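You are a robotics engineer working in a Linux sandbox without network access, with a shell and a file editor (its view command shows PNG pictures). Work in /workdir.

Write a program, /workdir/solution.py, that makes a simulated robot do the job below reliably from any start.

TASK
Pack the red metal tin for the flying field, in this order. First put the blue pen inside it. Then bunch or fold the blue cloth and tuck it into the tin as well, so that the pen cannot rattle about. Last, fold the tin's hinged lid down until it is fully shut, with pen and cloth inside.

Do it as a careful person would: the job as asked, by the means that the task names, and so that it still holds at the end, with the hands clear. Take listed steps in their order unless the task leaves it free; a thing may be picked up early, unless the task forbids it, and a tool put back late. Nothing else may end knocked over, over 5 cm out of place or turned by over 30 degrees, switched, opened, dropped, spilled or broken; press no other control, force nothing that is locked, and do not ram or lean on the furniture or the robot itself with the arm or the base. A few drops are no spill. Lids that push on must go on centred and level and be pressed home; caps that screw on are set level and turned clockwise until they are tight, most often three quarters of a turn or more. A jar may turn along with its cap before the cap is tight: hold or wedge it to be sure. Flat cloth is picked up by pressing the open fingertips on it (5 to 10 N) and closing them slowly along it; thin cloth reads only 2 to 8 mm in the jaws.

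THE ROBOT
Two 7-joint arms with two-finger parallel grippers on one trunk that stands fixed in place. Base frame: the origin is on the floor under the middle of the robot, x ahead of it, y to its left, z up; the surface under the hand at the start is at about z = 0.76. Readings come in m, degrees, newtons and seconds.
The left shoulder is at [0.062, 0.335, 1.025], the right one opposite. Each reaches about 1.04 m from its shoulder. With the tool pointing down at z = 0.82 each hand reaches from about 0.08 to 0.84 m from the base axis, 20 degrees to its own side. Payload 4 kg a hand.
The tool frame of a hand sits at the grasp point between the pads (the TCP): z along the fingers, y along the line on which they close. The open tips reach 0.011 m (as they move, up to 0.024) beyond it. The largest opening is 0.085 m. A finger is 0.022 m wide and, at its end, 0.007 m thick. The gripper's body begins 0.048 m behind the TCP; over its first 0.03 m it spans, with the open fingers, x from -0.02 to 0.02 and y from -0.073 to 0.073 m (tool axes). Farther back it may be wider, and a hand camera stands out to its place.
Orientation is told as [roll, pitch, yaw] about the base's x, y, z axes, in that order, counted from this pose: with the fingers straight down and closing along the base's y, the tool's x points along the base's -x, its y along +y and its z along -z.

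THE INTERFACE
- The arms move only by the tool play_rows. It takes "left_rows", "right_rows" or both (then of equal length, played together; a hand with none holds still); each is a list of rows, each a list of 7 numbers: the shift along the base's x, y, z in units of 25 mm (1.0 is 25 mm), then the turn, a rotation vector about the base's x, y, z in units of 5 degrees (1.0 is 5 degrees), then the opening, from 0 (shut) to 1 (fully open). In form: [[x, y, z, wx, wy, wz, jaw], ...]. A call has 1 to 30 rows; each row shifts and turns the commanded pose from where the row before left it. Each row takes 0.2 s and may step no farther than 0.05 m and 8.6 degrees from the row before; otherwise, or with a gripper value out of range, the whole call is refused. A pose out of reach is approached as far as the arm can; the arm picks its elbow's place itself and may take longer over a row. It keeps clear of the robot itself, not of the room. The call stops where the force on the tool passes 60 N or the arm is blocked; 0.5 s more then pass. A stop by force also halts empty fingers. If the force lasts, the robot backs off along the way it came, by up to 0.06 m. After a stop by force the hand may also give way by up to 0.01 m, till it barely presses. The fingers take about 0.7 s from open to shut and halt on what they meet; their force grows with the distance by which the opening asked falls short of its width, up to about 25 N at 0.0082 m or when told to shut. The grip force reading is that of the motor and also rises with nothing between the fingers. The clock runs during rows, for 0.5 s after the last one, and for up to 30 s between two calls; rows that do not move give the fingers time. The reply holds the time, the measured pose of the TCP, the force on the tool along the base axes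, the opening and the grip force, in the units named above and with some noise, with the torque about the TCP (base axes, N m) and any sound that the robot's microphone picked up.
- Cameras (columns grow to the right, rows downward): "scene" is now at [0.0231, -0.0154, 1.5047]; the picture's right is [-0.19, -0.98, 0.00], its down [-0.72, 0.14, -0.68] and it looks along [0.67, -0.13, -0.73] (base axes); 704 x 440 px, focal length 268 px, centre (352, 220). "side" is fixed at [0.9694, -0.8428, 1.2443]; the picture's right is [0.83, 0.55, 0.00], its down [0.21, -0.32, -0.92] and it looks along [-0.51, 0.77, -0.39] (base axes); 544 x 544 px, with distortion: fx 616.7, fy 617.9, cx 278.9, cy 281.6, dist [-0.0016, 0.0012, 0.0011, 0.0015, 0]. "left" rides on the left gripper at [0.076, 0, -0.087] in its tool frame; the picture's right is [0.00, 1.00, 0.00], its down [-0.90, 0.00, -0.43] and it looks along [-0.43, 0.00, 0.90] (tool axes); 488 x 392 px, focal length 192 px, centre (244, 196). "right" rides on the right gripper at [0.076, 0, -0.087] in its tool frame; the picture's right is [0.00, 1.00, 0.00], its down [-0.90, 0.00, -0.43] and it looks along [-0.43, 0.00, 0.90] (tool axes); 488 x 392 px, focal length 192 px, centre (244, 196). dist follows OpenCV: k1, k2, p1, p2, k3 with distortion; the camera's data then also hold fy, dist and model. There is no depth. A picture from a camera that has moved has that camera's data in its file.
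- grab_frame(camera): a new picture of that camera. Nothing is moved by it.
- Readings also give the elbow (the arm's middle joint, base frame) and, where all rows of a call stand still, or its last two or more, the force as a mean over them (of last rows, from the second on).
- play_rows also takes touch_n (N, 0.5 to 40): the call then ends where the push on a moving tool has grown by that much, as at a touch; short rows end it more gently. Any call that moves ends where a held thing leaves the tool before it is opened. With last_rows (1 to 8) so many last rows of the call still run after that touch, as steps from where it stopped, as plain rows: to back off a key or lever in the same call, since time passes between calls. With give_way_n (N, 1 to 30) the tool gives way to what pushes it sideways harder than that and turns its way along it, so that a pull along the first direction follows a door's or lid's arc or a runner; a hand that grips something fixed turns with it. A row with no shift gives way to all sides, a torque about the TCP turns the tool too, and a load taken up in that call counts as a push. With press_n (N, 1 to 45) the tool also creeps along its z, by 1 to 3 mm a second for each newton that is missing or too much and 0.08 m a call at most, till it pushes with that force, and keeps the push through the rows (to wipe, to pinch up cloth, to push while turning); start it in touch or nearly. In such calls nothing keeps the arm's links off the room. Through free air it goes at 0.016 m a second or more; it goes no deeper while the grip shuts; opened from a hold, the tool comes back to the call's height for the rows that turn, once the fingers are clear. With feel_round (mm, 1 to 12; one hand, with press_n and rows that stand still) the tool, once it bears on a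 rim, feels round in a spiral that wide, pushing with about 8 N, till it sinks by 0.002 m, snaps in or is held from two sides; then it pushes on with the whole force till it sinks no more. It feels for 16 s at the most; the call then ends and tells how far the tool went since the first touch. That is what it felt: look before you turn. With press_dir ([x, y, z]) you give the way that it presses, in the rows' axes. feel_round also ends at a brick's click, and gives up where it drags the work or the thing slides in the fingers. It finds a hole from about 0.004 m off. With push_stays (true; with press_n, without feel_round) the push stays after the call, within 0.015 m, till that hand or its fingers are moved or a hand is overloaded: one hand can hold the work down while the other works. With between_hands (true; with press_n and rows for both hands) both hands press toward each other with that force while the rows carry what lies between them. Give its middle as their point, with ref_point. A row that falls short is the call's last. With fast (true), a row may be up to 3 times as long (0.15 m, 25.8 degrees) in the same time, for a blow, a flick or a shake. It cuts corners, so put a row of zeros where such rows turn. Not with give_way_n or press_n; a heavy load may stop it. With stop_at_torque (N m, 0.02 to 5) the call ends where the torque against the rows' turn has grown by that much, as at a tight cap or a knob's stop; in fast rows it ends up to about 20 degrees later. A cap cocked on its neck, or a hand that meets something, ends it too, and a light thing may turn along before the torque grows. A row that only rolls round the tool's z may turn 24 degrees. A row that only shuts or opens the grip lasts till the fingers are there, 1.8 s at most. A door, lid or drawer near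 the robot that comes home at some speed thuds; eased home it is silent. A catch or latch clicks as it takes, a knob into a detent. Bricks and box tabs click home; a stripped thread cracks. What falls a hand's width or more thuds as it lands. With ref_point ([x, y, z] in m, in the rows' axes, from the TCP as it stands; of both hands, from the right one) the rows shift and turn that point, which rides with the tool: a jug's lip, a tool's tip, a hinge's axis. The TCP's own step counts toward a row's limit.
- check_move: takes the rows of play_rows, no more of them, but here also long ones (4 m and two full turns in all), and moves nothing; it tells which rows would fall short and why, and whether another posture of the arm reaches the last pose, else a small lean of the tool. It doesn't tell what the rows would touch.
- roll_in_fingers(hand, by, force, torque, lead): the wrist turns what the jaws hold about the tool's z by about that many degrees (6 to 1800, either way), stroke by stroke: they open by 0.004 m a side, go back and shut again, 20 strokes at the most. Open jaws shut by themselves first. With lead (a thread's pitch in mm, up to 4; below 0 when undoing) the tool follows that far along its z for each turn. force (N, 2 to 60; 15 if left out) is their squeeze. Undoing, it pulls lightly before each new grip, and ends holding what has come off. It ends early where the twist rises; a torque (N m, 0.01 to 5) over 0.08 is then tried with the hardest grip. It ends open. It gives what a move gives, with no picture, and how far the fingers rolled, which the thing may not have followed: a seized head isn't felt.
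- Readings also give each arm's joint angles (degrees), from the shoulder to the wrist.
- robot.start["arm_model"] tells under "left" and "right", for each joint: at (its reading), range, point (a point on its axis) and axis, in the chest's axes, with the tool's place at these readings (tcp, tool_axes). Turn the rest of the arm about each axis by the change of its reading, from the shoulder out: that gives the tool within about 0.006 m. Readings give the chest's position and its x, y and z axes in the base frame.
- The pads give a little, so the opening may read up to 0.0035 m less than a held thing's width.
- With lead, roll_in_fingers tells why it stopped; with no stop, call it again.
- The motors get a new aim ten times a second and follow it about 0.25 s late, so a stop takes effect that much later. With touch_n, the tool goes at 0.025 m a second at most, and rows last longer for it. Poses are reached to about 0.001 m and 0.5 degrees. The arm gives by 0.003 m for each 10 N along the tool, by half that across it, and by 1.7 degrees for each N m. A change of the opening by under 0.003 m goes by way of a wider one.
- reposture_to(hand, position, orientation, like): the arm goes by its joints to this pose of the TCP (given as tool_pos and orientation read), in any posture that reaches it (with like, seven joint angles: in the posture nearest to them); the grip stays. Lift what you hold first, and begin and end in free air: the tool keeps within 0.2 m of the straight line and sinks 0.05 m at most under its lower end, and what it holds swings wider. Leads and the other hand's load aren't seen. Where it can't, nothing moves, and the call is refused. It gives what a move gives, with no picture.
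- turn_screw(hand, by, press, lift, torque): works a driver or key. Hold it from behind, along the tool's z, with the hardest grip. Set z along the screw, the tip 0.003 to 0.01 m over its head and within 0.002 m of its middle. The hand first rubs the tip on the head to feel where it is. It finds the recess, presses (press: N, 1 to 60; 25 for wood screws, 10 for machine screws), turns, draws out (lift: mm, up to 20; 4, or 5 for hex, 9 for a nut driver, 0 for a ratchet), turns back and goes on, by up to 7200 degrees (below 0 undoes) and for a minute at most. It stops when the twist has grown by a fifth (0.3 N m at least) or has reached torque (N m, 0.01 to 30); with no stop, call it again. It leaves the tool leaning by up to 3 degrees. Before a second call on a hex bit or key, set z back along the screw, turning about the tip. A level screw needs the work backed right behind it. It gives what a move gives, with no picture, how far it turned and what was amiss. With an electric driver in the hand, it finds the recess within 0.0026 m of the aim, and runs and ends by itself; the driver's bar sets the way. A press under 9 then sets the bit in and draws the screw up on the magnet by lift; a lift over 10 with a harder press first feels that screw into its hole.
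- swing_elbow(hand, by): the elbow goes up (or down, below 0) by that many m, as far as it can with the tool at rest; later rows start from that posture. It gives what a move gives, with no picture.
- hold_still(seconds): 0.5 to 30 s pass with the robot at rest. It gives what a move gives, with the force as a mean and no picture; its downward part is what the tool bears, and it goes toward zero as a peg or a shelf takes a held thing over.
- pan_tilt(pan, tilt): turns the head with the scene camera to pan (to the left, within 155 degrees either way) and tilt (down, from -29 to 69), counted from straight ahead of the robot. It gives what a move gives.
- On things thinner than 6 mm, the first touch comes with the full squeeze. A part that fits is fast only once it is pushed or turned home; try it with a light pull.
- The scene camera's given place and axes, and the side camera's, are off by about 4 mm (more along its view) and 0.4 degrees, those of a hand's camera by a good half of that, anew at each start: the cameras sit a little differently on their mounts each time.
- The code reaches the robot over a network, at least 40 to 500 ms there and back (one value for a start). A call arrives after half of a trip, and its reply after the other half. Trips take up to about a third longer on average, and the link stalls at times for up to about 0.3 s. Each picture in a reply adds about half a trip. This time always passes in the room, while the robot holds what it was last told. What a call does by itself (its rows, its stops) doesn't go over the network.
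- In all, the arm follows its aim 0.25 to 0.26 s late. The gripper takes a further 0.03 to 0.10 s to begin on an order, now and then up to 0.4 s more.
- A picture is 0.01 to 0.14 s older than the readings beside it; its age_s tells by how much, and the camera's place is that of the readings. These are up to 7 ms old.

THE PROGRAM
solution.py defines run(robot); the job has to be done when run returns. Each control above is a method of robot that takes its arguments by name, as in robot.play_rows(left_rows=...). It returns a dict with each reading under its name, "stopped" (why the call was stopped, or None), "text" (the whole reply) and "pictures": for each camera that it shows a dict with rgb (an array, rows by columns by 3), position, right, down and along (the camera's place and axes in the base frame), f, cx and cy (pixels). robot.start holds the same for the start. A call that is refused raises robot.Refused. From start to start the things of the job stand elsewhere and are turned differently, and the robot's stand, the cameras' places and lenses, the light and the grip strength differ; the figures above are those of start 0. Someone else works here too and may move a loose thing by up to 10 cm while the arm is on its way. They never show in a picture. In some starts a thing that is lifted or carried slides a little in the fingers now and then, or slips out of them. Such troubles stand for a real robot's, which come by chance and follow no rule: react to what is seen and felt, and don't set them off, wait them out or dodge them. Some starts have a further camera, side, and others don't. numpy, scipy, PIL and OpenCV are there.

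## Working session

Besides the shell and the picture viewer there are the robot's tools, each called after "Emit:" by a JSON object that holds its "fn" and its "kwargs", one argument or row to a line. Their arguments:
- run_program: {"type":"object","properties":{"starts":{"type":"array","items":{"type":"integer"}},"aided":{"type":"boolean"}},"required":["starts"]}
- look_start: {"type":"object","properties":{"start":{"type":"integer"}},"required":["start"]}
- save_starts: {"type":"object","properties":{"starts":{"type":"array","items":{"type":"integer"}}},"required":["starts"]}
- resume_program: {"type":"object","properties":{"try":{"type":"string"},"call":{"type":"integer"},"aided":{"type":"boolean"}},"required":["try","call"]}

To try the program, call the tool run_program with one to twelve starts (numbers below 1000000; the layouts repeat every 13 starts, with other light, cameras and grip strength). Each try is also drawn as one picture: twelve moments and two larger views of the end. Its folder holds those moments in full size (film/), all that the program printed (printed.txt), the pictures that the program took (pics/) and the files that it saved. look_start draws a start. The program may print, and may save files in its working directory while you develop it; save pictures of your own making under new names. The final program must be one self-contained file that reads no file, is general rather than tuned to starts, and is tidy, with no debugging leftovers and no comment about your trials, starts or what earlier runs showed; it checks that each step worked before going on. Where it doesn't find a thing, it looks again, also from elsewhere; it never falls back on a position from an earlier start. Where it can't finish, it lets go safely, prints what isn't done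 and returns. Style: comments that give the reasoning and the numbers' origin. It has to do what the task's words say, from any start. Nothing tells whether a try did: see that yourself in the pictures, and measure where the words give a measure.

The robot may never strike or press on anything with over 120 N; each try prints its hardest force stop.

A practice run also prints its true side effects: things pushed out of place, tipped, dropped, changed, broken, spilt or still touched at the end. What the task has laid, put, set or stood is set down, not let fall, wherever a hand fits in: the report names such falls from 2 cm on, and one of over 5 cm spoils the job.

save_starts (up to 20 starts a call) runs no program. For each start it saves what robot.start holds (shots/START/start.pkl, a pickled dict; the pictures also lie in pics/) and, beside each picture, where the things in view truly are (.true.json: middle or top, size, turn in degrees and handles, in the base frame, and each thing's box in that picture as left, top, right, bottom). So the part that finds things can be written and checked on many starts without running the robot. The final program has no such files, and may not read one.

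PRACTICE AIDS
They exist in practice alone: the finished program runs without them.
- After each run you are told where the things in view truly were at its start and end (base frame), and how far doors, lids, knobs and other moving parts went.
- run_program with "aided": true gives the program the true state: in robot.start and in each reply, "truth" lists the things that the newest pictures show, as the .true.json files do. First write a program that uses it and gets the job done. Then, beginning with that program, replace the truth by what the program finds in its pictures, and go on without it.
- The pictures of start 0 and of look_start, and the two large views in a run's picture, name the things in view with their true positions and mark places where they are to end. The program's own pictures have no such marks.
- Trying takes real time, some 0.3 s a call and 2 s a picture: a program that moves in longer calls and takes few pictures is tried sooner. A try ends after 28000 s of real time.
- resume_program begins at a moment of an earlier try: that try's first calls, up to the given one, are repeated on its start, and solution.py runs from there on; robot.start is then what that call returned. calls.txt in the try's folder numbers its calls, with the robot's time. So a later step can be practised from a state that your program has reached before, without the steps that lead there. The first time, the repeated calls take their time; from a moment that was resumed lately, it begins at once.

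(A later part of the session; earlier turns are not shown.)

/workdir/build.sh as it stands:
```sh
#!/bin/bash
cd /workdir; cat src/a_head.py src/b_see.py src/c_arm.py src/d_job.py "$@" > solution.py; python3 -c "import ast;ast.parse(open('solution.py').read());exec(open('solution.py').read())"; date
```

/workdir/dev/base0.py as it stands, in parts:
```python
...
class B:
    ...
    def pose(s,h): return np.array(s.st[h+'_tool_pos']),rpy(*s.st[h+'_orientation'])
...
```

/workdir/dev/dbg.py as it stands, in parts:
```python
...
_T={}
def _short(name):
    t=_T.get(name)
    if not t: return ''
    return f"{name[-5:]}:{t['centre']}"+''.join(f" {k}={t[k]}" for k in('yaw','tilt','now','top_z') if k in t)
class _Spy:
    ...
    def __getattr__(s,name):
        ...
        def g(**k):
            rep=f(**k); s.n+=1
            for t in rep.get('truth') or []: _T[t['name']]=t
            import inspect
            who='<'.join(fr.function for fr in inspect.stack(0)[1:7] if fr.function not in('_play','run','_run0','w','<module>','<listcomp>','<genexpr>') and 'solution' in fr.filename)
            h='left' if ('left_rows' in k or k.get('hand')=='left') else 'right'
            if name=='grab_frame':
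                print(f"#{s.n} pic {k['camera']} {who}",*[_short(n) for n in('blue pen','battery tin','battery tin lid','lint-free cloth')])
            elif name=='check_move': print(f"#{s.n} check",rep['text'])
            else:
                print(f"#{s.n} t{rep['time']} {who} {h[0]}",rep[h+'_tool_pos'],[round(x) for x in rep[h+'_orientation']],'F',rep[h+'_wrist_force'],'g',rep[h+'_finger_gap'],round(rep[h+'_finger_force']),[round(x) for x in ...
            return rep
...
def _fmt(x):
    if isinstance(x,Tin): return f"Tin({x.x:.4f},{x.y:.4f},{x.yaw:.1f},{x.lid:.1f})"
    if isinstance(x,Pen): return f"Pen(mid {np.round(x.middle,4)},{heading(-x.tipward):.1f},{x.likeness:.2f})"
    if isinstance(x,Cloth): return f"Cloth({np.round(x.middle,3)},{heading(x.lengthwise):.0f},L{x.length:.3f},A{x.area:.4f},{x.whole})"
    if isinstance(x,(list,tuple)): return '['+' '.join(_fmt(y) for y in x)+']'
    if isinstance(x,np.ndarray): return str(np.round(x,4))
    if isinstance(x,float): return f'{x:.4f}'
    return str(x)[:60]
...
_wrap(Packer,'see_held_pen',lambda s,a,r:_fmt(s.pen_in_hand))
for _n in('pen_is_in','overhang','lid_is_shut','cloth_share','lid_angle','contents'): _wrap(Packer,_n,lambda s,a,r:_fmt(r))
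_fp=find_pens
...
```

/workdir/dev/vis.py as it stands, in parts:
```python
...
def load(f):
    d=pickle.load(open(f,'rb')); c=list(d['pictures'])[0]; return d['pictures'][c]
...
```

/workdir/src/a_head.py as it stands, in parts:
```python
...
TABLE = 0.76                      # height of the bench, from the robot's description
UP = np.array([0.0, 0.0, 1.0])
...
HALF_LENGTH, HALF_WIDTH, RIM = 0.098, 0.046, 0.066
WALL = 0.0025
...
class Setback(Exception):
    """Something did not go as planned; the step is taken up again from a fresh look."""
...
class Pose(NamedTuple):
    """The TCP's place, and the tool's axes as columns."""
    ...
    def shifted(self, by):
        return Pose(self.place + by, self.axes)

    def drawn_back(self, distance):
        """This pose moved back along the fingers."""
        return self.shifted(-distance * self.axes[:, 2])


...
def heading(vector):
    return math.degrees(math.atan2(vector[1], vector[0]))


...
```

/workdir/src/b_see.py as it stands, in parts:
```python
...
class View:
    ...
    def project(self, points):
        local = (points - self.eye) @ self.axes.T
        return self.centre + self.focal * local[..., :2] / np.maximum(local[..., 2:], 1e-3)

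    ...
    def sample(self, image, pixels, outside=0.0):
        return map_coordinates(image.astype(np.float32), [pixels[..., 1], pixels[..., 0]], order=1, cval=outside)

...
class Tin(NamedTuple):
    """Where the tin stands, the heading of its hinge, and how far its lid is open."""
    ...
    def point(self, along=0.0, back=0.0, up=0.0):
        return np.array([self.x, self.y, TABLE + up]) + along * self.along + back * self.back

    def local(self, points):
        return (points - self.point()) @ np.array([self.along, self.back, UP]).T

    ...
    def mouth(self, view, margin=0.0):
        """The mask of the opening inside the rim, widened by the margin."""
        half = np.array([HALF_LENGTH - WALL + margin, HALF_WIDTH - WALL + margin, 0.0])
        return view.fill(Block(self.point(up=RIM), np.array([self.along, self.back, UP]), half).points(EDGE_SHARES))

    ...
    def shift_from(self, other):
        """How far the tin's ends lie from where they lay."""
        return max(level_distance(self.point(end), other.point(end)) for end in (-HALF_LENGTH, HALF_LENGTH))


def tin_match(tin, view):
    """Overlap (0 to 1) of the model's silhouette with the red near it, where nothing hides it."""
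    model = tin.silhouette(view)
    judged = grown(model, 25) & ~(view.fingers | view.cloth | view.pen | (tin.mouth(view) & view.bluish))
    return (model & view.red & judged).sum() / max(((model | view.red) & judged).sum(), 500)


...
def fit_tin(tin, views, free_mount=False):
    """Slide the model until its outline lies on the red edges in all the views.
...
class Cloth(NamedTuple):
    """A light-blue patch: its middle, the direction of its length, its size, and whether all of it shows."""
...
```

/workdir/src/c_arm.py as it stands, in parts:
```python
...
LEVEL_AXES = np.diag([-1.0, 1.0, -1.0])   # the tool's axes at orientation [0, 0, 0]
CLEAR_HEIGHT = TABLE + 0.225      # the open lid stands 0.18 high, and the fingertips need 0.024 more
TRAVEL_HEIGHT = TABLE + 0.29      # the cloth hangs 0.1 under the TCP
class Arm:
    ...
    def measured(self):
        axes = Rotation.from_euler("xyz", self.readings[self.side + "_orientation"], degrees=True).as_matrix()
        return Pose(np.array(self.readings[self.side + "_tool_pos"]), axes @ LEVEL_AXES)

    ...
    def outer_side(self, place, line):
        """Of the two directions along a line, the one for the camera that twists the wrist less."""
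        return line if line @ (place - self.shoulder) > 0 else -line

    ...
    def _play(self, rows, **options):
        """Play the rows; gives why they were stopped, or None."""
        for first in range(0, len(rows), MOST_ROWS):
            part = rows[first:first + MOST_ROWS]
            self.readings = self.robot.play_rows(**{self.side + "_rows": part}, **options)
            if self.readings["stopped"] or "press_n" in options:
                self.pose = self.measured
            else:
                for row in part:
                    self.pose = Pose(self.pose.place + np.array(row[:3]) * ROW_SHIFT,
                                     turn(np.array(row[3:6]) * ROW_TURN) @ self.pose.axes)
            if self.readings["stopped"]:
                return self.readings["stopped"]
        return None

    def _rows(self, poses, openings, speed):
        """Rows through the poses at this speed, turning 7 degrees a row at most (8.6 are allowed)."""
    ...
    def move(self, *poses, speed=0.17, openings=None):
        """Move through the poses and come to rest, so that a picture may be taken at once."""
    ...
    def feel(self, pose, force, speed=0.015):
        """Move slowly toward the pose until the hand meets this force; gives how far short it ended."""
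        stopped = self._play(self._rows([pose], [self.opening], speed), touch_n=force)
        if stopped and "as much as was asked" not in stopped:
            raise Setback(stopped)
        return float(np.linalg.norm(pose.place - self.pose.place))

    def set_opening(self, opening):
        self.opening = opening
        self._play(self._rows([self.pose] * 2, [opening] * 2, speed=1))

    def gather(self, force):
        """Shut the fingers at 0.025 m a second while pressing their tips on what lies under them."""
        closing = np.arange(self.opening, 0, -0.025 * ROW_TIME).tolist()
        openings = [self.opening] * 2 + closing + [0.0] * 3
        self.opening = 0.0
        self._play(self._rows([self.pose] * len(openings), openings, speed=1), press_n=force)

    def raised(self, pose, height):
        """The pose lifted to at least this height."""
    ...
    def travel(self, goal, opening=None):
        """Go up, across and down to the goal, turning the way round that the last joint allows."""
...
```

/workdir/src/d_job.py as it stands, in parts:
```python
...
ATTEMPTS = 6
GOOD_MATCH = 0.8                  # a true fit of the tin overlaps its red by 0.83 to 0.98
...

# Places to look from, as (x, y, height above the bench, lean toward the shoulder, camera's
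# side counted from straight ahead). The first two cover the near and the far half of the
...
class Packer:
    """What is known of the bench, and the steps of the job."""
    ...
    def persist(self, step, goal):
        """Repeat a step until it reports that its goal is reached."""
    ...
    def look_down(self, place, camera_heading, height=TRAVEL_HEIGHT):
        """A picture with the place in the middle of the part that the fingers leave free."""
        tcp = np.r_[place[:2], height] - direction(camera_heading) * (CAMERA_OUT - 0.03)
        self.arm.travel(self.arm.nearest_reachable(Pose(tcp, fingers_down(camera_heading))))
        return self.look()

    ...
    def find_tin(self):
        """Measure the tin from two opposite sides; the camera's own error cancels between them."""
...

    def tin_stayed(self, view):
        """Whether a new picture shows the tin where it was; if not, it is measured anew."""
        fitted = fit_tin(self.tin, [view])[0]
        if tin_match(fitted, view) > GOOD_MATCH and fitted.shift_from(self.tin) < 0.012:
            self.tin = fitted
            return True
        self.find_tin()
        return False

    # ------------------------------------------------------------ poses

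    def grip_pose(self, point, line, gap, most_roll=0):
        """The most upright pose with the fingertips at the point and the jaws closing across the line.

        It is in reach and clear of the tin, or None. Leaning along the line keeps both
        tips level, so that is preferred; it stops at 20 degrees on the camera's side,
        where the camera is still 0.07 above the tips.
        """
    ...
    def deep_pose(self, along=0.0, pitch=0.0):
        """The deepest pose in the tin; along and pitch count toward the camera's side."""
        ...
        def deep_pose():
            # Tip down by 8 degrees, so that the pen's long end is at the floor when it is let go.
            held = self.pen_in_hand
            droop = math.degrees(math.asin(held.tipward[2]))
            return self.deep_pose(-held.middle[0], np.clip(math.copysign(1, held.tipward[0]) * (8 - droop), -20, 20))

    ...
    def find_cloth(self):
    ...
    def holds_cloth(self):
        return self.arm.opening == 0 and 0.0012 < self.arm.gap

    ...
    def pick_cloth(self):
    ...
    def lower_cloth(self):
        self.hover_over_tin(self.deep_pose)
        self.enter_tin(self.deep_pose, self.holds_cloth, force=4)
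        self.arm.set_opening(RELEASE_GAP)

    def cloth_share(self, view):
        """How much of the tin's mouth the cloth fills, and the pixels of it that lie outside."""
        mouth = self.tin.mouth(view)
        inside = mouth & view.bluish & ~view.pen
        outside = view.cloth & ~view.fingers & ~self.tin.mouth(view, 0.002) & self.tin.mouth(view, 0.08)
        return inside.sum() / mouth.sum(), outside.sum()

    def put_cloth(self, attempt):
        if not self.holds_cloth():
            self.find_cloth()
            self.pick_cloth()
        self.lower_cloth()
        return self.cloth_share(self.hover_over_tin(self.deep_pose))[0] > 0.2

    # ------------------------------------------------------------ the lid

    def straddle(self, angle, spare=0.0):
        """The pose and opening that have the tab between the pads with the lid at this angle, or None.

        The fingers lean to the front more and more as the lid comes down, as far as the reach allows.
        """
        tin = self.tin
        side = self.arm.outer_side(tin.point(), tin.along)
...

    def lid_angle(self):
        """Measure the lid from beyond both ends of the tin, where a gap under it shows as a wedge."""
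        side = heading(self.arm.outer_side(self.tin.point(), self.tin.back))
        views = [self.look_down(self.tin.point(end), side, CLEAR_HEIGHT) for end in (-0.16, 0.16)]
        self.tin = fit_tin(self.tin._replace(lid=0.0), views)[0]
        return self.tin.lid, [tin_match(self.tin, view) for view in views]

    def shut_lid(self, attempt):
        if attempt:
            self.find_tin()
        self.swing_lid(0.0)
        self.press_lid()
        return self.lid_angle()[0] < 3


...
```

```bash
cd /workdir && python3 - <<'E'
p='src/d_job.py'; s=open(p).read()
a=s.index("    def tin_stayed(self, view):"); b=s.index("    # ------------------------------------------------------------ poses")
s=s[:a]+'''    def tin_stayed(self, *views):
        """Whether new pictures show the tin where it was; if not, it is measured anew."""
        fitted = fit_tin(self.tin, views)[0]
        if min(tin_match(fitted, view) for view in views) > GOOD_MATCH and fitted.shift_from(self.tin) < 0.012:
            self.tin = fitted
            return True
        self.find_tin()
        return False

    def look_from_corners(self):
        """Two slanting views from opposite corners of the tin; between them they show all its walls."""
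        for _ in range(ATTEMPTS):
            side = self.arm.outer_side(self.tin.point(), self.tin.back)
            views = [self.look_down(self.tin.point(0.12 * sign) + (0.05 * sign - 0.02) * side, heading(side),
                                    CLEAR_HEIGHT) for sign in (-1, 1)]
            if self.tin_stayed(*views):
                return views
        raise Setback("the tin keeps moving")

'''+s[b:]
a=s.index("    def cloth_share(self, view):"); b=s.index("    # ------------------------------------------------------------ the lid")
s=s[:a]+'''    def survey_cloth(self):
        """How much of the tin's mouth shows cloth, and the longest stretch of wall where it comes up to the rim.

        That stretch is a list of places (along, back), empty if the cloth stays low all round.
        """
        views = self.look_from_corners()
        share = np.mean([(view.bluish & ~view.pen)[self.tin.mouth(view)].mean() for view in views])
        longest = []
        for places, inward in INNER_WALLS:
            # Each wall is judged from the side that faces it, 0.008 under the rim.
            view = max(views, key=lambda view: self.tin.local(view.eye)[:2] @ inward)
            points = np.array([self.tin.point(along, back, RIM - 0.008) for along, back in places])
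            covered = view.sample(view.bluish & ~view.fingers, view.project(points)) > 0.5
            for is_covered, stretch in itertools.groupby(zip(covered, places), key=lambda pair: pair[0]):
                if is_covered:
                    longest = max(longest, [place for _, place in stretch], key=len)
        return share, longest

    def tuck(self, along, back):
        """Stroke the cloth down from this place on the wall and toward the middle, with shut fingers."""
        along = np.clip(along, -HALF_LENGTH + 0.027, HALF_LENGTH - 0.027)
        back = np.clip(back, -HALF_WIDTH + 0.02, HALF_WIDTH - 0.02)
        tries = (self.grip_pose(self.tin.point(along, back, up), self.tin.along, 0.0, most_roll=24)
                 for up in np.arange(0.02, RIM, 0.005))
        down = next(filter(None, tries), None)
        if down is None:
            raise Setback("the hand does not fit to the cloth")
        self.arm.travel(Pose(np.r_[down.place[:2], TABLE + RIM + 0.06], down.axes), 0.0)
        self.arm.feel(down, force=4, speed=0.025)
        # From an end wall the stroke goes on along the floor; from a long wall, across it.
        along -= np.sign(along) * 0.05 * (abs(along) > 0.06)
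        self.arm.feel(self.deep_pose(along * np.sign(down.axes[:, 0] @ self.tin.along)), force=4, speed=0.025)

    def put_cloth(self, attempt):
        if not self.holds_cloth() and (attempt == 0 or self.survey_cloth()[0] < 0.2):
            self.find_cloth()
            self.pick_cloth()
        if self.holds_cloth():
            self.lower_cloth()
        for _ in range(ATTEMPTS):
            share, stray = self.survey_cloth()
            if share < 0.2 or not stray:
                return share >= 0.2
            self.tuck(*np.mean(stray, axis=0))
        return False

'''+s[b:]
s=s.replace('''# Places to look from,''','''# Places every 0.004 along the inside of each wall, as (along, back), with the way it faces.
INNER_WALLS = [([(along, sign * (HALF_WIDTH - WALL)) for along in np.arange(-0.092, 0.093, 0.004)], (0, -sign))
               for sign in (-1, 1)] \\
    + [([(sign * (HALF_LENGTH - WALL), back) for back in np.arange(-0.04, 0.041, 0.004)], (-sign, 0))
       for sign in (-1, 1)]

# Places to look from,''')
a=s.index("    def lid_angle(self):"); b=s.index("    def shut_lid(self, attempt):")
s=s[:a]+'''    def lid_angle(self):
        """Measure the lid from beyond both ends of the tin, where a gap under it shows as a wedge."""
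        self.tin = self.tin._replace(lid=0.0)
        self.look_from_corners()
        return self.tin.lid

'''+s[b:]
s=s.replace("0.0012 < self.arm.gap","0.0008 < self.arm.gap")
open(p,'w').write(s)
p='dev/dbg.py'; s=open(p).read()
s=s.replace("'contents'","'survey_cloth'")
s=s.replace("""    if isinstance(x,(list,tuple)): return""","""    if isinstance(x,list) and len(x)>2 and isinstance(x[0],tuple): return f'{len(x)}x'+_fmt(np.round(np.mean(x,0),3))
    if isinstance(x,(list,tuple)): return""")
s=s.replace("""    return f"{name[-5:]}:{t['centre']}\"""","""    if 'corners' in t and 'battery tin' in _T:
        b=_T['battery tin']; L=Tin(b['centre'][0],b['centre'][1],b['yaw'],0).local(np.array([t['centre']]+t['corners']))
        return 'cloth:'+' '.join('%d,%d,%d'%tuple(np.round(r*1000)) for r in L)+f" top{round((t['top_z']-TABLE)*1000)}"
    return f"{name[-5:]}:{t['centre']}\"""")
open(p,'w').write(s)
E
cat > dev/x0.py <<'E'


# ======== resume harness
def _resume(robot,start):
    s=pickle.load(open(f'/workdir/shots/{start}/start.pkl','rb'))
    spy=_Spy(robot); rep=spy.hold_still(seconds=0.5)
    spy.start=dict(s); spy.start.update(rep); spy.start['arm_model']=s['arm_model']
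    P=Packer(spy); spy.grab_frame(camera='scene'); spy.grab_frame(camera='right')
    t=_T['battery tin']; P.tin=Tin(t['centre'][0],t['centre'][1],t['yaw'],_T['battery tin lid']['now'])
    if P.arm.gap<0.012: P.arm.opening=0.0
    return P
E
cat > dev/x1.py <<'E'
def run(robot):
    P=_resume(robot,START); a=P.arm
    if DROP is not None:
        a.move(a.pose.shifted(DROP[0]*P.tin.along+DROP[1]*P.tin.back+DROP[2]*UP)); a.set_opening(0.02)
    P.cloth=Cloth(a.pose.place*[1,1,0]+TABLE*UP,P.tin.along,0.1,0.01,True)
    P.persist(lambda k:P.put_cloth(k+1),'cloth')
    if LID: P.persist(P.shut_lid,'lid')
E
cat > xb.sh <<'E'
#!/bin/bash
# xb.sh file 'python settings'
cd /workdir; echo "$2" > /tmp/set.py; ./build.sh dev/dbg.py dev/x0.py /tmp/set.py dev/$1.py
E
chmod +x xb.sh; ./xb.sh x1 'START=2;DROP=None;LID=True'
```

```text
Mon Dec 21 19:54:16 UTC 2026
```

Emit:
{"fn": "resume_program", "kwargs": {
  "try": "009_start2",
  "call": 51,
  "aided": true
}}

```text
start 2: the program crashed; ended at 296 s after 71 calls; force stops 0; side effects: none; picture: runs/010_start2/film.png
truly, at the start (base frame, m): blue pen middle [0.809, -0.251, 0.765], turned -163.0 degrees; battery tin middle [0.452, 0.035, 0.793], turned 163.0 degrees; lint-free cloth middle [0.402, -0.327, 0.761]; battery tin lid middle [0.434, -0.024, 0.878], turned to 102.0 degrees (shut 0.0, open 102.0); bench scale tare button middle [0.566, 0.216, 0.779], slid to -0.0 (shut 0.0, open 0.002); servo tester mains cord middle [0.644, 0.149, 0.77]; servo tester mains plug middle [0.685, 0.11, 0.785], turned -90.0 degrees; cell checker middle [0.675, -0.025, 0.77], turned -78.0 degrees; bench scale middle [0.645, 0.265, 0.769], turned -90.0 degrees; third propeller nut middle [0.578, -0.455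, 0.869], turned -90.0 degrees; usb supply plug middle [0.63, -0.14, 0.783], turned -90.0 degrees; third motor middle [0.578, -0.455, 0.834], turned to 0.0 degrees (shut 0.0, open 360.0); servo tester switch middle [0.775, 0.165, 0.791], turned to -22.0 degrees (shut -22.0, open 22.0); servo tester knob middle [0.78, 0.122, 0.786], turned to 90.0 degrees (shut 0.0, open 180.0); servo tester middle [0.78, 0.122, 0.771], turned -90.0 degrees
truly, at the end (base frame, m): blue pen middle [0.447, 0.016, 0.768], turned 161.0 degrees; battery tin middle [0.451, 0.033, 0.793], turned 163.0 degrees; lint-free cloth middle [0.452, 0.029, 0.775]; battery tin lid middle [0.453, 0.038, 0.828], turned to -0.0 degrees (shut 0.0, open 102.0); bench scale tare button middle [0.566, 0.216, 0.779], slid to -0.0 (shut 0.0, open 0.002); servo tester mains cord middle [0.644, 0.149, 0.77]; servo tester mains plug middle [0.685, 0.11, 0.785], turned -90.0 degrees; usb supply plug middle [0.63, -0.14, 0.783], turned -90.0 degrees; cell checker middle [0.675, -0.025, 0.77], turned -78.0 degrees; bench scale middle [0.645, 0.265, 0.769], turned -90.0 degrees
truly, parts that move: battery tin lid turns from 0 (shut) to 102 (open) degrees: 102 at the start, -0 to 102 on the way, -0 at the end; bench scale tare button slides from 0 (shut) to 2 (open) mm: -0 at the start, -0 to -0 on the way, -0 at the end; third motor turns from 0 (shut) to 360 (open) degrees: 0 at the start, 0 to 0 on the way, 0 at the end; servo tester switch turns from -22 (shut) to 22 (open) degrees: -22 at the start, -22 to -22 on the way, -22 at the end; servo tester knob turns from 0 (shut) to 180 (open) degrees: 90 at the start, 90 to 90 on the way, 90 at the end; notebook cover turns from 0 (shut) to 180 (open) degrees: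 -0 at the start, -0 to -0 on the way, -0 at the end; top drawer unit drawer slides from 0 (shut) to 455 (open) mm: 0 at the start, 0 to 0 on the way, 0 at the end
Trying again: the tin is no longer under the hand.
Traceback (most recent call last):
  File "solution.py", line 1157, in run
    if LID: P.persist(P.shut_lid,'lid')
            ~~~~~~~~~^^^^^^^^^^^^^^^^^^
  File "solution.py", line 670, in persist
    if step(attempt):
       ~~~~^^^^^^^^^
  File "solution.py", line 1068, in shut_lid
    return self.lid_angle()[0] < 3
           ~~~~~~~~~~~~~~~~^^^
TypeError: 'float' object is not subscriptable
```

```bash
cd /workdir && sed -i 's/self.lid_angle()\[0\] < 3/self.lid_angle() < 3/' src/d_job.py && cat > pl.sh <<'E'
#!/bin/bash
# compact log: pl.sh RUN from to
sed -E -e 's/e pen:/P/; s/y tin:/T/; s/n lid:\[[^]]*\]//; s/cloth:/C/; s/tilt=[0-9]*//g; s/<(put_pen|put_cloth|persist|shut_lid)//g; s/move<//; s/travel<//; s/look<//; s/stopped in row [0-9]* \(right hand\): //; s/, /,/g; s/  +/ /g; s/(g [0-9.]+ [0-9]+) \[[-0-9,]*\]/\1/; s/pic right //' runs/$1*/log.txt | cut -c1-220 | sed -n "${2:-1},${3:-999}p"
E
./pl.sh 010 | grep -vE "withdraw|^#[0-9]+ t[0-9.]+ look_down" | sed -E 's/P\[[^]]*\] yaw=[-0-9.]* //' | cut -c1-190; wc -l src/*.py
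```

```text
#1 t121.3 _resume r [0.4591,0.0615,0.985] [12,0,163] F [-0.8,0.0,0.2] g 0.0184 0 
#2 pic scene _resume T[0.452,0.035,0.793] yaw=163.0 now=102.0 C3,8,21 -57,-12,10 67,-39,22 91,42,3 -71,40,49 top68
#3 _resume T[0.452,0.035,0.793] yaw=163.0 now=102.0 C3,8,21 -57,-12,10 67,-39,22 91,42,3 -71,40,49 top68
#5 look_down<look_from_corners<survey_cloth T[0.452,0.035,0.793] yaw=163.0 now=102.0 C3,8,21 -57,-12,10 67,-39,22 91,42,3 -71,40,49 top68
#7 look_down<look_from_corners<survey_cloth T[0.452,0.035,0.793] yaw=163.0 now=102.0 C3,8,21 -57,-12,10 67,-39,22 91,42,3 -71,40,49 top68
 => tin_stayed Tin(0.4559,0.0360,163.2,102.6) match 0.87 True
 => survey_cloth [0.4818 13x[-0.048 0.043]]
#9 look_down<look_from_corners<survey_cloth T[0.452,0.035,0.793] yaw=163.0 now=102.0 C3,8,21 -57,-12,10 67,-39,22 91,42,3 -71,40,49 top68
#11 look_down<look_from_corners<survey_cloth T[0.452,0.035,0.793] yaw=163.0 now=102.0 C3,8,21 -57,-12,10 67,-39,22 91,42,3 -71,40,49 top68
 => tin_stayed Tin(0.4557,0.0361,163.2,102.5) match 0.87 True
 => survey_cloth [0.4837 13x[-0.048 0.043]]
#12 t140.3 tuck<<lambda> r [0.4963,0.006,0.8843] [20,0,163] F [0.4,-0.4,-0.5] g 0.0 28 
#13 t144.1 feel<tuck<<lambda> r [0.4956,0.0051,0.8052] [20,0,163] F [0.9,-0.3,0.0] g 0.0 27 
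#14 t145.2 feel<tuck<<lambda> r [0.4992,0.0137,0.8] [12,0,163] F [-0.3,0.5,-0.3] g 0.0 28 
#17 look_down<look_from_corners<survey_cloth T[0.452,0.035,0.793] yaw=163.0 now=102.0 C2,6,19 -58,-19,8 72,-37,15 91,42,3 -71,37,47 top68
#19 look_down<look_from_corners<survey_cloth T[0.452,0.035,0.793] yaw=163.0 now=102.0 C2,6,19 -58,-19,8 72,-37,15 91,42,3 -71,37,47 top68
 => tin_stayed Tin(0.4557,0.0361,163.1,102.6) match 0.87 True
 => survey_cloth [0.5148 12x[-0.046 0.043]]
#20 t162.4 tuck<<lambda> r [0.4926,0.0056,0.8824] [20,0,163] F [0.3,-0.1,-0.4] g 0.0 27 
#21 t166.2 feel<tuck<<lambda> r [0.4939,0.0054,0.8064] [20,0,163] F [-0.2,0.3,-0.1] g 0.0 27 
#22 t167.5 feel<tuck<<lambda> r [0.4964,0.0137,0.799] [12,0,163] F [-0.1,0.0,-0.1] g 0.0 27 
#25 look_down<look_from_corners<survey_cloth T[0.452,0.035,0.793] yaw=163.0 now=102.0 C1,4,19 -42,-40,12 74,-36,17 91,42,3 -71,38,47 top68
#27 look_down<look_from_corners<survey_cloth T[0.452,0.035,0.793] yaw=163.0 now=102.0 C1,4,19 -42,-40,12 74,-36,17 91,42,3 -71,38,47 top68
 => tin_stayed Tin(0.4554,0.0357,163.4,102.4) match 0.86 True
 => survey_cloth [0.5317 11x[-0.048 0.043]]
#28 t184.8 tuck<<lambda> r [0.4963,0.0052,0.8827] [20,0,163] F [0.6,-0.8,-0.8] g 0.0 27 
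#29 t188.6 feel<tuck<<lambda> r [0.4944,0.0047,0.8054] [20,0,163] F [-0.6,-0.3,-0.5] g 0.0 28 
#30 t189.7 feel<tuck<<lambda> r [0.4971,0.013,0.7996] [12,0,163] F [-0.2,0.8,-0.3] g 0.0 27 
#33 look_down<look_from_corners<survey_cloth T[0.452,0.035,0.793] yaw=163.0 now=102.0 C1,4,18 -44,-40,12 75,-36,17 90,42,3 -73,37,45 top68
#35 look_down<look_from_corners<survey_cloth T[0.452,0.035,0.793] yaw=163.0 now=102.0 C1,4,18 -44,-40,12 75,-36,17 90,42,3 -73,37,45 top68
 => tin_stayed Tin(0.4551,0.0344,163.7,101.7) match 0.84 True
 => survey_cloth [0.5328 9x[-0.052 0.043]]
#36 t206.9 tuck<<lambda> r [0.499,0.0035,0.8829] [20,0,163] F [0.4,-0.9,-0.7] g 0.0 27 
#37 t210.7 feel<tuck<<lambda> r [0.4993,0.0037,0.8044] [20,0,163] F [0.1,0.2,-0.3] g 0.0 27 
#38 t212.0 feel<tuck<<lambda> r [0.5017,0.0101,0.7991] [12,0,164] F [-0.2,-0.3,-0.5] g 0.0 27 
#41 look_down<look_from_corners<survey_cloth T[0.452,0.035,0.793] yaw=163.0 now=102.0 C-1,5,17 -44,-42,12 74,-35,18 90,42,3 -80,38,38 top72
#43 look_down<look_from_corners<survey_cloth T[0.452,0.035,0.793] yaw=163.0 now=102.0 C-1,5,17 -44,-42,12 74,-35,18 90,42,3 -80,38,38 top72
 => tin_stayed Tin(0.4554,0.0345,163.4,101.5) match 0.85 True
 => survey_cloth [0.5417 9x[-0.056 0.043]]
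#44 t229.4 tuck<<lambda> r [0.5017,0.0017,0.883] [20,0,163] F [0.1,-0.2,-0.2] g 0.0 28 
#45 t233.1 feel<tuck<<lambda> r [0.5029,0.0013,0.8049] [20,0,163] F [0.2,0.3,-0.2] g 0.0 27 
#46 t234.4 feel<tuck<<lambda> r [0.5046,0.0092,0.7987] [12,0,163] F [0.5,0.0,0.4] g 0.0 28 
#49 look_down<look_from_corners<survey_cloth T[0.452,0.035,0.793] yaw=163.0 now=102.0 C-2,4,15 -61,-23,6 75,-36,18 90,42,3 -88,42,28 top60
#51 look_down<look_from_corners<survey_cloth T[0.452,0.035,0.793] yaw=163.0 now=102.0 C-2,4,15 -61,-23,6 75,-36,18 90,42,3 -88,42,28 top60
 => tin_stayed Tin(0.4553,0.0343,163.4,101.4) match 0.83 True
 => survey_cloth [0.5389 []]
#52 t249.2 swing_lid r [0.4324,-0.0428,1.0137] [-4,0,163] F [-0.9,-0.1,-0.2] g 0.0362 0 
#53 swing_lid T[0.452,0.035,0.793] yaw=163.0 now=102.0 C-2,4,15 -61,-23,6 75,-36,18 90,42,3 -88,42,28 top60
Trying again: the tin is no longer under the hand.
#55 look_down<find_tin T[0.452,0.035,0.793] yaw=163.0 now=102.0 C-2,4,15 -61,-23,6 75,-36,18 90,42,3 -88,42,28 top60
#57 look_down<find_tin T[0.452,0.035,0.793] yaw=163.0 now=102.0 C-2,4,15 -61,-23,6 75,-36,18 90,42,3 -88,42,28 top60
 => find_tin Tin(0.4515,0.0340,163.0,100.7)[-0.0035 0.0001 0.0044 0.0156 0.0262 0.0197]
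#58 t264.6 swing_lid r [0.4282,-0.0389,1.0158] [-4,0,163] F [0.2,-0.2,0.3] g 0.0362 0 
#59 swing_lid T[0.452,0.035,0.793] yaw=163.0 now=102.0 C-2,4,15 -61,-23,6 75,-36,18 90,42,3 -88,42,28 top60
#60 t268.2 feel<swing_lid r [0.4301,-0.0352,0.9451] [-4,0,163] F [-0.6,-0.9,1.2] g 0.0362 0 
#61 t274.9 swing_lid r [0.4674,0.0877,0.8833] [24,0,163] F [0.2,1.7,-0.9] g 0.0235 1 
#62 t278.9 swing_lid r [0.4687,0.0906,0.8612] [24,0,163] F [0.0,0.1,-0.1] g 0.0305 0 thud
#63 t280.1 set_opening<swing_lid r [0.4686,0.0905,0.8616] [24,0,163] F [-0.1,-0.1,0.0] g 0.0502 0 
#64 t281.8 swing_lid r [0.4531,0.0858,0.9174] [24,0,163] F [-0.4,-0.1,-0.2] g 0.0502 0 
#65 t284.0 press_lid r [0.4565,0.0519,0.8704] [0,0,163] F [-0.3,-0.2,0.5] g 0.0 30 
#66 t286.3 feel<press_lid r [0.4575,0.0526,0.8535] [0,0,163] F [-0.1,-1.0,0.6] g 0.0 27 TOUCH 
#69 look_down<look_from_corners<lid_angle T[0.451,0.033,0.793] yaw=163.0 now=-0.0 C-2,4,15 -62,-24,6 76,-35,19 90,42,3 -89,42,28 top60
#71 look_down<look_from_corners<lid_angle T[0.451,0.033,0.793] yaw=163.0 now=-0.0 C-2,4,15 -62,-24,6 76,-35,19 90,42,3 -89,42,28 top60
 => tin_stayed Tin(0.4511,0.0328,162.9,-0.3) match 0.98 True
 => lid_angle -0.2915
  108 src/a_head.py
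  360 src/b_see.py
  151 src/c_arm.py
  457 src/d_job.py
 1076 total
```

```bash
cd /workdir && python3 - <<'E'
p='src/d_job.py'; s=open(p).read()
s=s.replace("np.clip(along, -HALF_LENGTH + 0.027, HALF_LENGTH - 0.027)","np.clip(along, -HALF_LENGTH + 0.017, HALF_LENGTH - 0.017)")
s=s.replace("np.clip(back, -HALF_WIDTH + 0.02, HALF_WIDTH - 0.02)","np.clip(back, -HALF_WIDTH + 0.0125, HALF_WIDTH - 0.0125)")
open(p,'w').write(s)
p='dev/x1.py'; s=open(p).read()
s=s.replace("    P.persist(lambda","    P.find_tin()\n    P.persist(lambda")
open(p,'w').write(s)
E
./xb.sh x1 'START=3;DROP=(0.0,-0.035,-0.03);LID=False;ATTEMPTS=4'
```

```text
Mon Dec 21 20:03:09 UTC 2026
```

Emit:
{"fn": "resume_program", "kwargs": {
  "try": "009_start3",
  "call": 43,
  "aided": true
}}

```text
start 3: the program ran to its end; ended at 181 s after 34 calls; force stops 0; side effects: none; picture: runs/011_start3/film.png
truly, at the start (base frame, m): blue pen middle [0.808, -0.351, 0.765], turned -163.0 degrees; battery tin middle [0.373, 0.035, 0.793], turned -150.0 degrees; lint-free cloth middle [0.402, -0.427, 0.761]; battery tin lid middle [0.404, -0.019, 0.878], turned to 102.0 degrees (shut 0.0, open 102.0); usb supply plug middle [0.63, -0.24, 0.783], turned -90.0 degrees; third propeller nut middle [0.578, -0.555, 0.869], turned -90.0 degrees; third motor middle [0.578, -0.555, 0.834], turned to 0.0 degrees (shut 0.0, open 360.0); bench scale tare button middle [0.566, 0.116, 0.779], slid to -0.0 (shut 0.0, open 0.002); cell checker middle [0.675, -0.125, 0.77], turned -78.0 degrees; servo tester mains cord middle [0.644, 0.049, 0.77]; servo tester mains plug middle [0.685, 0.01, 0.785], turned -90.0 degrees; yellow note pad middle [0.741, -0.396, 0.763], turned 73.0 degrees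; bench scale middle [0.645, 0.165, 0.769], turned -90.0 degrees
truly, at the end (base frame, m): blue pen middle [0.384, 0.017, 0.768], turned -149.0 degrees; battery tin middle [0.372, 0.037, 0.793], turned -150.0 degrees; lint-free cloth middle [0.382, 0.039, 0.784]; battery tin lid middle [0.402, -0.017, 0.878], turned to 102.0 degrees (shut 0.0, open 102.0); bench scale tare button middle [0.566, 0.116, 0.779], slid to -0.0 (shut 0.0, open 0.002); servo tester mains cord middle [0.644, 0.049, 0.77]
truly, parts that move: battery tin lid turns from 0 (shut) to 102 (open) degrees: 102 at the start, 102 to 102 on the way, 102 at the end; third motor turns from 0 (shut) to 360 (open) degrees: 0 at the start, 0 to 0 on the way, 0 at the end; bench scale tare button slides from 0 (shut) to 2 (open) mm: -0 at the start, -0 to -0 on the way, -0 at the end; notebook cover turns from 0 (shut) to 180 (open) degrees: -0 at the start, -0 to -0 on the way, -0 at the end; second motor turns from 0 (shut) to 360 (open) degrees: 0 at the start, 0 to 0 on the way, 0 at the end; servo tester switch turns from -22 (shut) to 22 (open) degrees: -22 at the start, -22 to -22 on the way, -22 at the end; servo tester knob turns from 0 (shut) to 180 (open) degrees: 90 at the start, 90 to 90 on the way, 90 at the end; top drawer unit drawer slides from 0 (shut) to 455 (open) mm: 0 at the start, 0 to 0 on the way, 0 at the end
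```

```bash
cd /workdir && cat > pc.sh <<'E'
#!/bin/bash
./pl.sh $1 | grep -vE "withdraw|^#[0-9]+ t[0-9.]+ look_down|tin_stayed.*True" | sed -E 's/P\[[^]]*\] yaw=[-0-9.]* //; s/look_down<look_from_corners<//; s/<<lambda>//' | awk '{k=$0; sub(/^#[0-9]+ /,"",k); if(k!=last) print; last=k}' | cut -c1-170 | sed -n "${2:-1},${3:-999}p"
E
chmod +x pc.sh; ./pc.sh 011
```

```text
#1 t105.9 _resume r [0.3582,0.0591,0.9851] [12,0,-150] F [-0.1,0.3,-0.4] g 0.0028 31 
#2 pic scene _resume T[0.373,0.035,0.793] yaw=-150.0 now=102.0 C0,-30,181 -78,-8,164 -62,-63,164 65,-71,179 47,11,142 top218
#3 _resume T[0.373,0.035,0.793] yaw=-150.0 now=102.0 C0,-30,181 -78,-9,164 -61,-63,164 65,-71,179 47,11,142 top218
#4 t107.2 move r [0.34,0.0889,0.9549] [12,0,-150] F [0.0,-0.7,-0.2] g 0.0028 31 
#5 t108.4 set_opening r [0.34,0.0888,0.955] [12,0,-150] F [-0.9,-0.4,-0.5] g 0.0201 0 
#7 look_down<find_tin T[0.373,0.035,0.793] yaw=-150.0 now=102.0 C2,-85,22 -71,-53,23 -79,-91,7 77,-121,-13 78,-47,8 top69
 => find_tin Tin(0.3732,0.0345,209.4,101.2)[ 0.002 -0.0007 0.0047 -0.1171 -0.5233 -0.0548]
#11 survey_cloth T[0.373,0.035,0.793] yaw=-150.0 now=102.0 C2,-85,22 -71,-53,23 -79,-91,7 77,-121,-13 78,-47,8 top69
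 => survey_cloth [0.0072 []]
#15 look_down<find_cloth T[0.373,0.035,0.793] yaw=-150.0 now=102.0 C2,-85,22 -71,-53,23 -79,-91,7 77,-121,-13 78,-47,8 top69
 => cloth_in Cloth([0.327 0.106 0.76 ],23,L0.162,A0.0114,True)
#16 t132.5 pick_cloth r [0.2729,0.1281,0.8405] [0,36,158] F [0.0,-0.1,0.5] g 0.0848 0 
#17 pick_cloth T[0.373,0.035,0.793] yaw=-150.0 now=102.0 C2,-85,22 -71,-53,23 -79,-91,7 77,-121,-13 78,-47,8 top69
 => cloth_in Cloth([0.337 0.098 0.76 ],12,L0.179,A0.0141,False)
#18 t134.7 pick_cloth r [0.3112,0.1129,0.785] [0,36,158] F [1.4,0.3,-0.7] g 0.0848 0 
#19 t136.5 feel<pick_cloth r [0.3187,0.1104,0.776] [0,36,158] F [-0.5,0.8,2.6] g 0.0854 0 TOUCH 
#20 t148.7 gather<pick_cloth r [0.3138,0.1135,0.7867] [0,36,159] F [-0.8,-1.1,8.2] g 0.0074 8 
#21 t150.6 pick_cloth r [0.2853,0.1238,0.8226] [0,36,159] F [0.4,0.5,-0.4] g 0.0032 31 
#23 t156.7 hover_over_tin<lower_cloth r [0.3609,0.0579,0.9825] [12,0,-151] F [-0.6,-0.4,-1.5] g 0.0032 31 
#24 hover_over_tin<lower_cloth T[0.373,0.035,0.793] yaw=-150.0 now=102.0 C-6,-28,197 -60,10,189 -48,-36,180 74,-29,200 74,-21,204 top237
#25 t158.6 enter_tin<lower_cloth r [0.3667,0.0452,0.9029] [12,0,-150] F [0.5,-0.6,-0.1] g 0.0032 30 
#26 enter_tin<lower_cloth T[0.373,0.035,0.793] yaw=-150.0 now=102.0 C-4,-14,118 -59,24,109 -47,-22,101 76,-15,121 76,-7,125 top158
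#27 t162.7 feel<enter_tin<lower_cloth r [0.3761,0.0317,0.8254] [12,0,-150] F [0.0,0.1,0.7] g 0.0032 30 
#28 t165.2 feel<enter_tin<lower_cloth r [0.3781,0.0266,0.7969] [12,0,-150] F [0.0,-0.2,0.2] g 0.0032 31 
#29 t171.0 set_opening<lower_cloth r [0.3789,0.0257,0.7972] [12,0,-150] F [1.3,-2.3,2.0] g 0.0118 0 
#32 survey_cloth T[0.372,0.037,0.793] yaw=-150.0 now=102.0 C-10,3,24 -74,29,9 -65,-33,7 62,-19,15 68,12,17 top58
 => survey_cloth [0.2938 []]
```

```bash
cd /workdir && python3 - <<'E'
p='src/c_arm.py'; s=open(p).read()
s=s.replace('''        self._play(self._rows([self.pose] * len(openings), openings, speed=1), press_n=force)
''','''        self._play(self._rows([self.pose] * len(openings), openings, speed=1), press_n=force)
        self.pose = self.measured.drawn_back(-force * GIVE)
''')
s=s.replace('''            if self.readings["stopped"] or "press_n" in options:''','''            if self.readings["stopped"]:''')
s=s.replace('''CLEAR_HEIGHT = TABLE''','''GIVE = 0.0003                     # how far the arm yields along the tool for each newton
CLEAR_HEIGHT = TABLE''',1)
open(p,'w').write(s)
E
./xb.sh x1 'START=3;DROP=(0.01,-0.008,-0.03);LID=False;ATTEMPTS=4'
```

```text
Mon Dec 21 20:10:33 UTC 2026
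```

Emit:
{"fn": "resume_program", "kwargs": {
  "try": "009_start3",
  "call": 43,
  "aided": true
}}

```text
start 3: the program ran to its end; ended at 130 s after 17 calls; force stops 0; side effects: none; picture: runs/012_start3/film.png
truly, at the start (base frame, m): blue pen middle [0.808, -0.351, 0.765], turned -163.0 degrees; battery tin middle [0.373, 0.035, 0.793], turned -150.0 degrees; lint-free cloth middle [0.402, -0.427, 0.761]; battery tin lid middle [0.404, -0.019, 0.878], turned to 102.0 degrees (shut 0.0, open 102.0); usb supply plug middle [0.63, -0.24, 0.783], turned -90.0 degrees; third propeller nut middle [0.578, -0.555, 0.869], turned -90.0 degrees; third motor middle [0.578, -0.555, 0.834], turned to 0.0 degrees (shut 0.0, open 360.0); bench scale tare button middle [0.566, 0.116, 0.779], slid to -0.0 (shut 0.0, open 0.002); cell checker middle [0.675, -0.125, 0.77], turned -78.0 degrees; servo tester mains cord middle [0.644, 0.049, 0.77]; servo tester mains plug middle [0.685, 0.01, 0.785], turned -90.0 degrees; yellow note pad middle [0.741, -0.396, 0.763], turned 73.0 degrees; bench scale middle [0.645, 0.165, 0.769], turned -90.0 degrees
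truly, at the end (base frame, m): blue pen middle [0.382, 0.02, 0.768], turned -151.0 degrees; battery tin middle [0.373, 0.035, 0.793], turned -150.0 degrees; lint-free cloth middle [0.365, 0.044, 0.771]; battery tin lid middle [0.404, -0.019, 0.878], turned to 102.0 degrees (shut 0.0, open 102.0); bench scale tare button middle [0.566, 0.116, 0.779], slid to -0.0 (shut 0.0, open 0.002); servo tester mains cord middle [0.644, 0.049, 0.77]
truly, parts that move: battery tin lid turns from 0 (shut) to 102 (open) degrees: 102 at the start, 102 to 102 on the way, 102 at the end; third motor turns from 0 (shut) to 360 (open) degrees: 0 at the start, 0 to 0 on the way, 0 at the end; bench scale tare button slides from 0 (shut) to 2 (open) mm: -0 at the start, -0 to -0 on the way, -0 at the end; servo tester switch turns from -22 (shut) to 22 (open) degrees: -22 at the start, -22 to -22 on the way, -22 at the end; servo tester knob turns from 0 (shut) to 180 (open) degrees: 90 at the start, 90 to 90 on the way, 90 at the end
```

```bash
cd /workdir && ./pc.sh 012 5
```

```text
#5 t108.2 set_opening r [0.3449,0.0607,0.9552] [12,0,-150] F [0.2,-0.3,0.7] g 0.0199 0 
#7 look_down<find_tin T[0.373,0.035,0.793] yaw=-150.0 now=102.0 C2,-12,11 -85,18,15 -95,-32,3 91,-43,3 89,19,23 top42
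 => find_tin Tin(0.3734,0.0342,209.5,100.9)[ 0.0011 -0.001 0.0046 -0.1489 -0.3204 -0.0668]
#11 survey_cloth T[0.373,0.035,0.793] yaw=-150.0 now=102.0 C2,-12,11 -85,18,15 -95,-32,3 91,-43,3 89,19,23 top42
 => survey_cloth [0.4116 []]
#15 survey_cloth T[0.373,0.035,0.793] yaw=-150.0 now=102.0 C2,-12,11 -85,18,15 -95,-32,3 91,-43,3 89,19,23 top42
 => survey_cloth [0.4136 []]
```

```bash
cd /workdir && ./xb.sh x1 'START=3;DROP=(0.0,-0.02,-0.05);LID=False;ATTEMPTS=4'
```

```text
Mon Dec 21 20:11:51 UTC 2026
```

Emit:
{"fn": "resume_program", "kwargs": {
  "try": "009_start3",
  "call": 43,
  "aided": true
}}

```text
start 3: the program crashed; ended at 318 s after 86 calls; force stops 0; side effects: none; picture: runs/013_start3/film.png
truly, at the start (base frame, m): blue pen middle [0.808, -0.351, 0.765], turned -163.0 degrees; battery tin middle [0.373, 0.035, 0.793], turned -150.0 degrees; lint-free cloth middle [0.402, -0.427, 0.761]; battery tin lid middle [0.404, -0.019, 0.878], turned to 102.0 degrees (shut 0.0, open 102.0); usb supply plug middle [0.63, -0.24, 0.783], turned -90.0 degrees; third propeller nut middle [0.578, -0.555, 0.869], turned -90.0 degrees; third motor middle [0.578, -0.555, 0.834], turned to 0.0 degrees (shut 0.0, open 360.0); bench scale tare button middle [0.566, 0.116, 0.779], slid to -0.0 (shut 0.0, open 0.002); cell checker middle [0.675, -0.125, 0.77], turned -78.0 degrees; servo tester mains cord middle [0.644, 0.049, 0.77]; servo tester mains plug middle [0.685, 0.01, 0.785], turned -90.0 degrees; yellow note pad middle [0.741, -0.396, 0.763], turned 73.0 degrees; bench scale middle [0.645, 0.165, 0.769], turned -90.0 degrees
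truly, at the end (base frame, m): blue pen middle [0.382, 0.02, 0.768], turned -151.0 degrees; battery tin middle [0.373, 0.035, 0.793], turned -150.0 degrees; lint-free cloth middle [0.343, 0.081, 0.798]; battery tin lid middle [0.404, -0.019, 0.878], turned to 102.0 degrees (shut 0.0, open 102.0); bench scale tare button middle [0.566, 0.116, 0.779], slid to -0.0 (shut 0.0, open 0.002); servo tester mains cord middle [0.644, 0.049, 0.77]; bench scale middle [0.645, 0.165, 0.769], turned -90.0 degrees; servo tester mains plug middle [0.685, 0.01, 0.785], turned -90.0 degrees; cell checker middle [0.675, -0.125, 0.77], turned -78.0 degrees; top drawer unit drawer middle [0.503, -0.08, 0.503], slid to 0.0 (shut 0.0, open 0.455)
truly, parts that move: battery tin lid turns from 0 (shut) to 102 (open) degrees: 102 at the start, 101.9 to 102 on the way, 102 at the end; third motor turns from 0 (shut) to 360 (open) degrees: 0 at the start, 0 to 0 on the way, 0 at the end; bench scale tare button slides from 0 (shut) to 2 (open) mm: -0 at the start, -0 to -0 on the way, -0 at the end; servo tester switch turns from -22 (shut) to 22 (open) degrees: -22 at the start, -22 to -22 on the way, -22 at the end; servo tester knob turns from 0 (shut) to 180 (open) degrees: 90 at the start, 90 to 90 on the way, 90 at the end; top drawer unit drawer slides from 0 (shut) to 455 (open) mm: 0 at the start, 0 to 0 on the way, 0 at the end
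Trying again: the cloth is no longer where it was.
Trying again: the cloth is no longer where it was.
Traceback (most recent call last):
  File "solution.py", line 1159, in run
    P.persist(lambda k:P.put_cloth(k+1),'cloth')
    ~~~~~~~~~^^^^^^^^^^^^^^^^^^^^^^^^^^^^^^^^^^^
  File "solution.py", line 676, in persist
    raise Unfinished(f"{ATTEMPTS} attempts did not get {goal}")
<run_path>.Unfinished: 4 attempts did not get cloth
```

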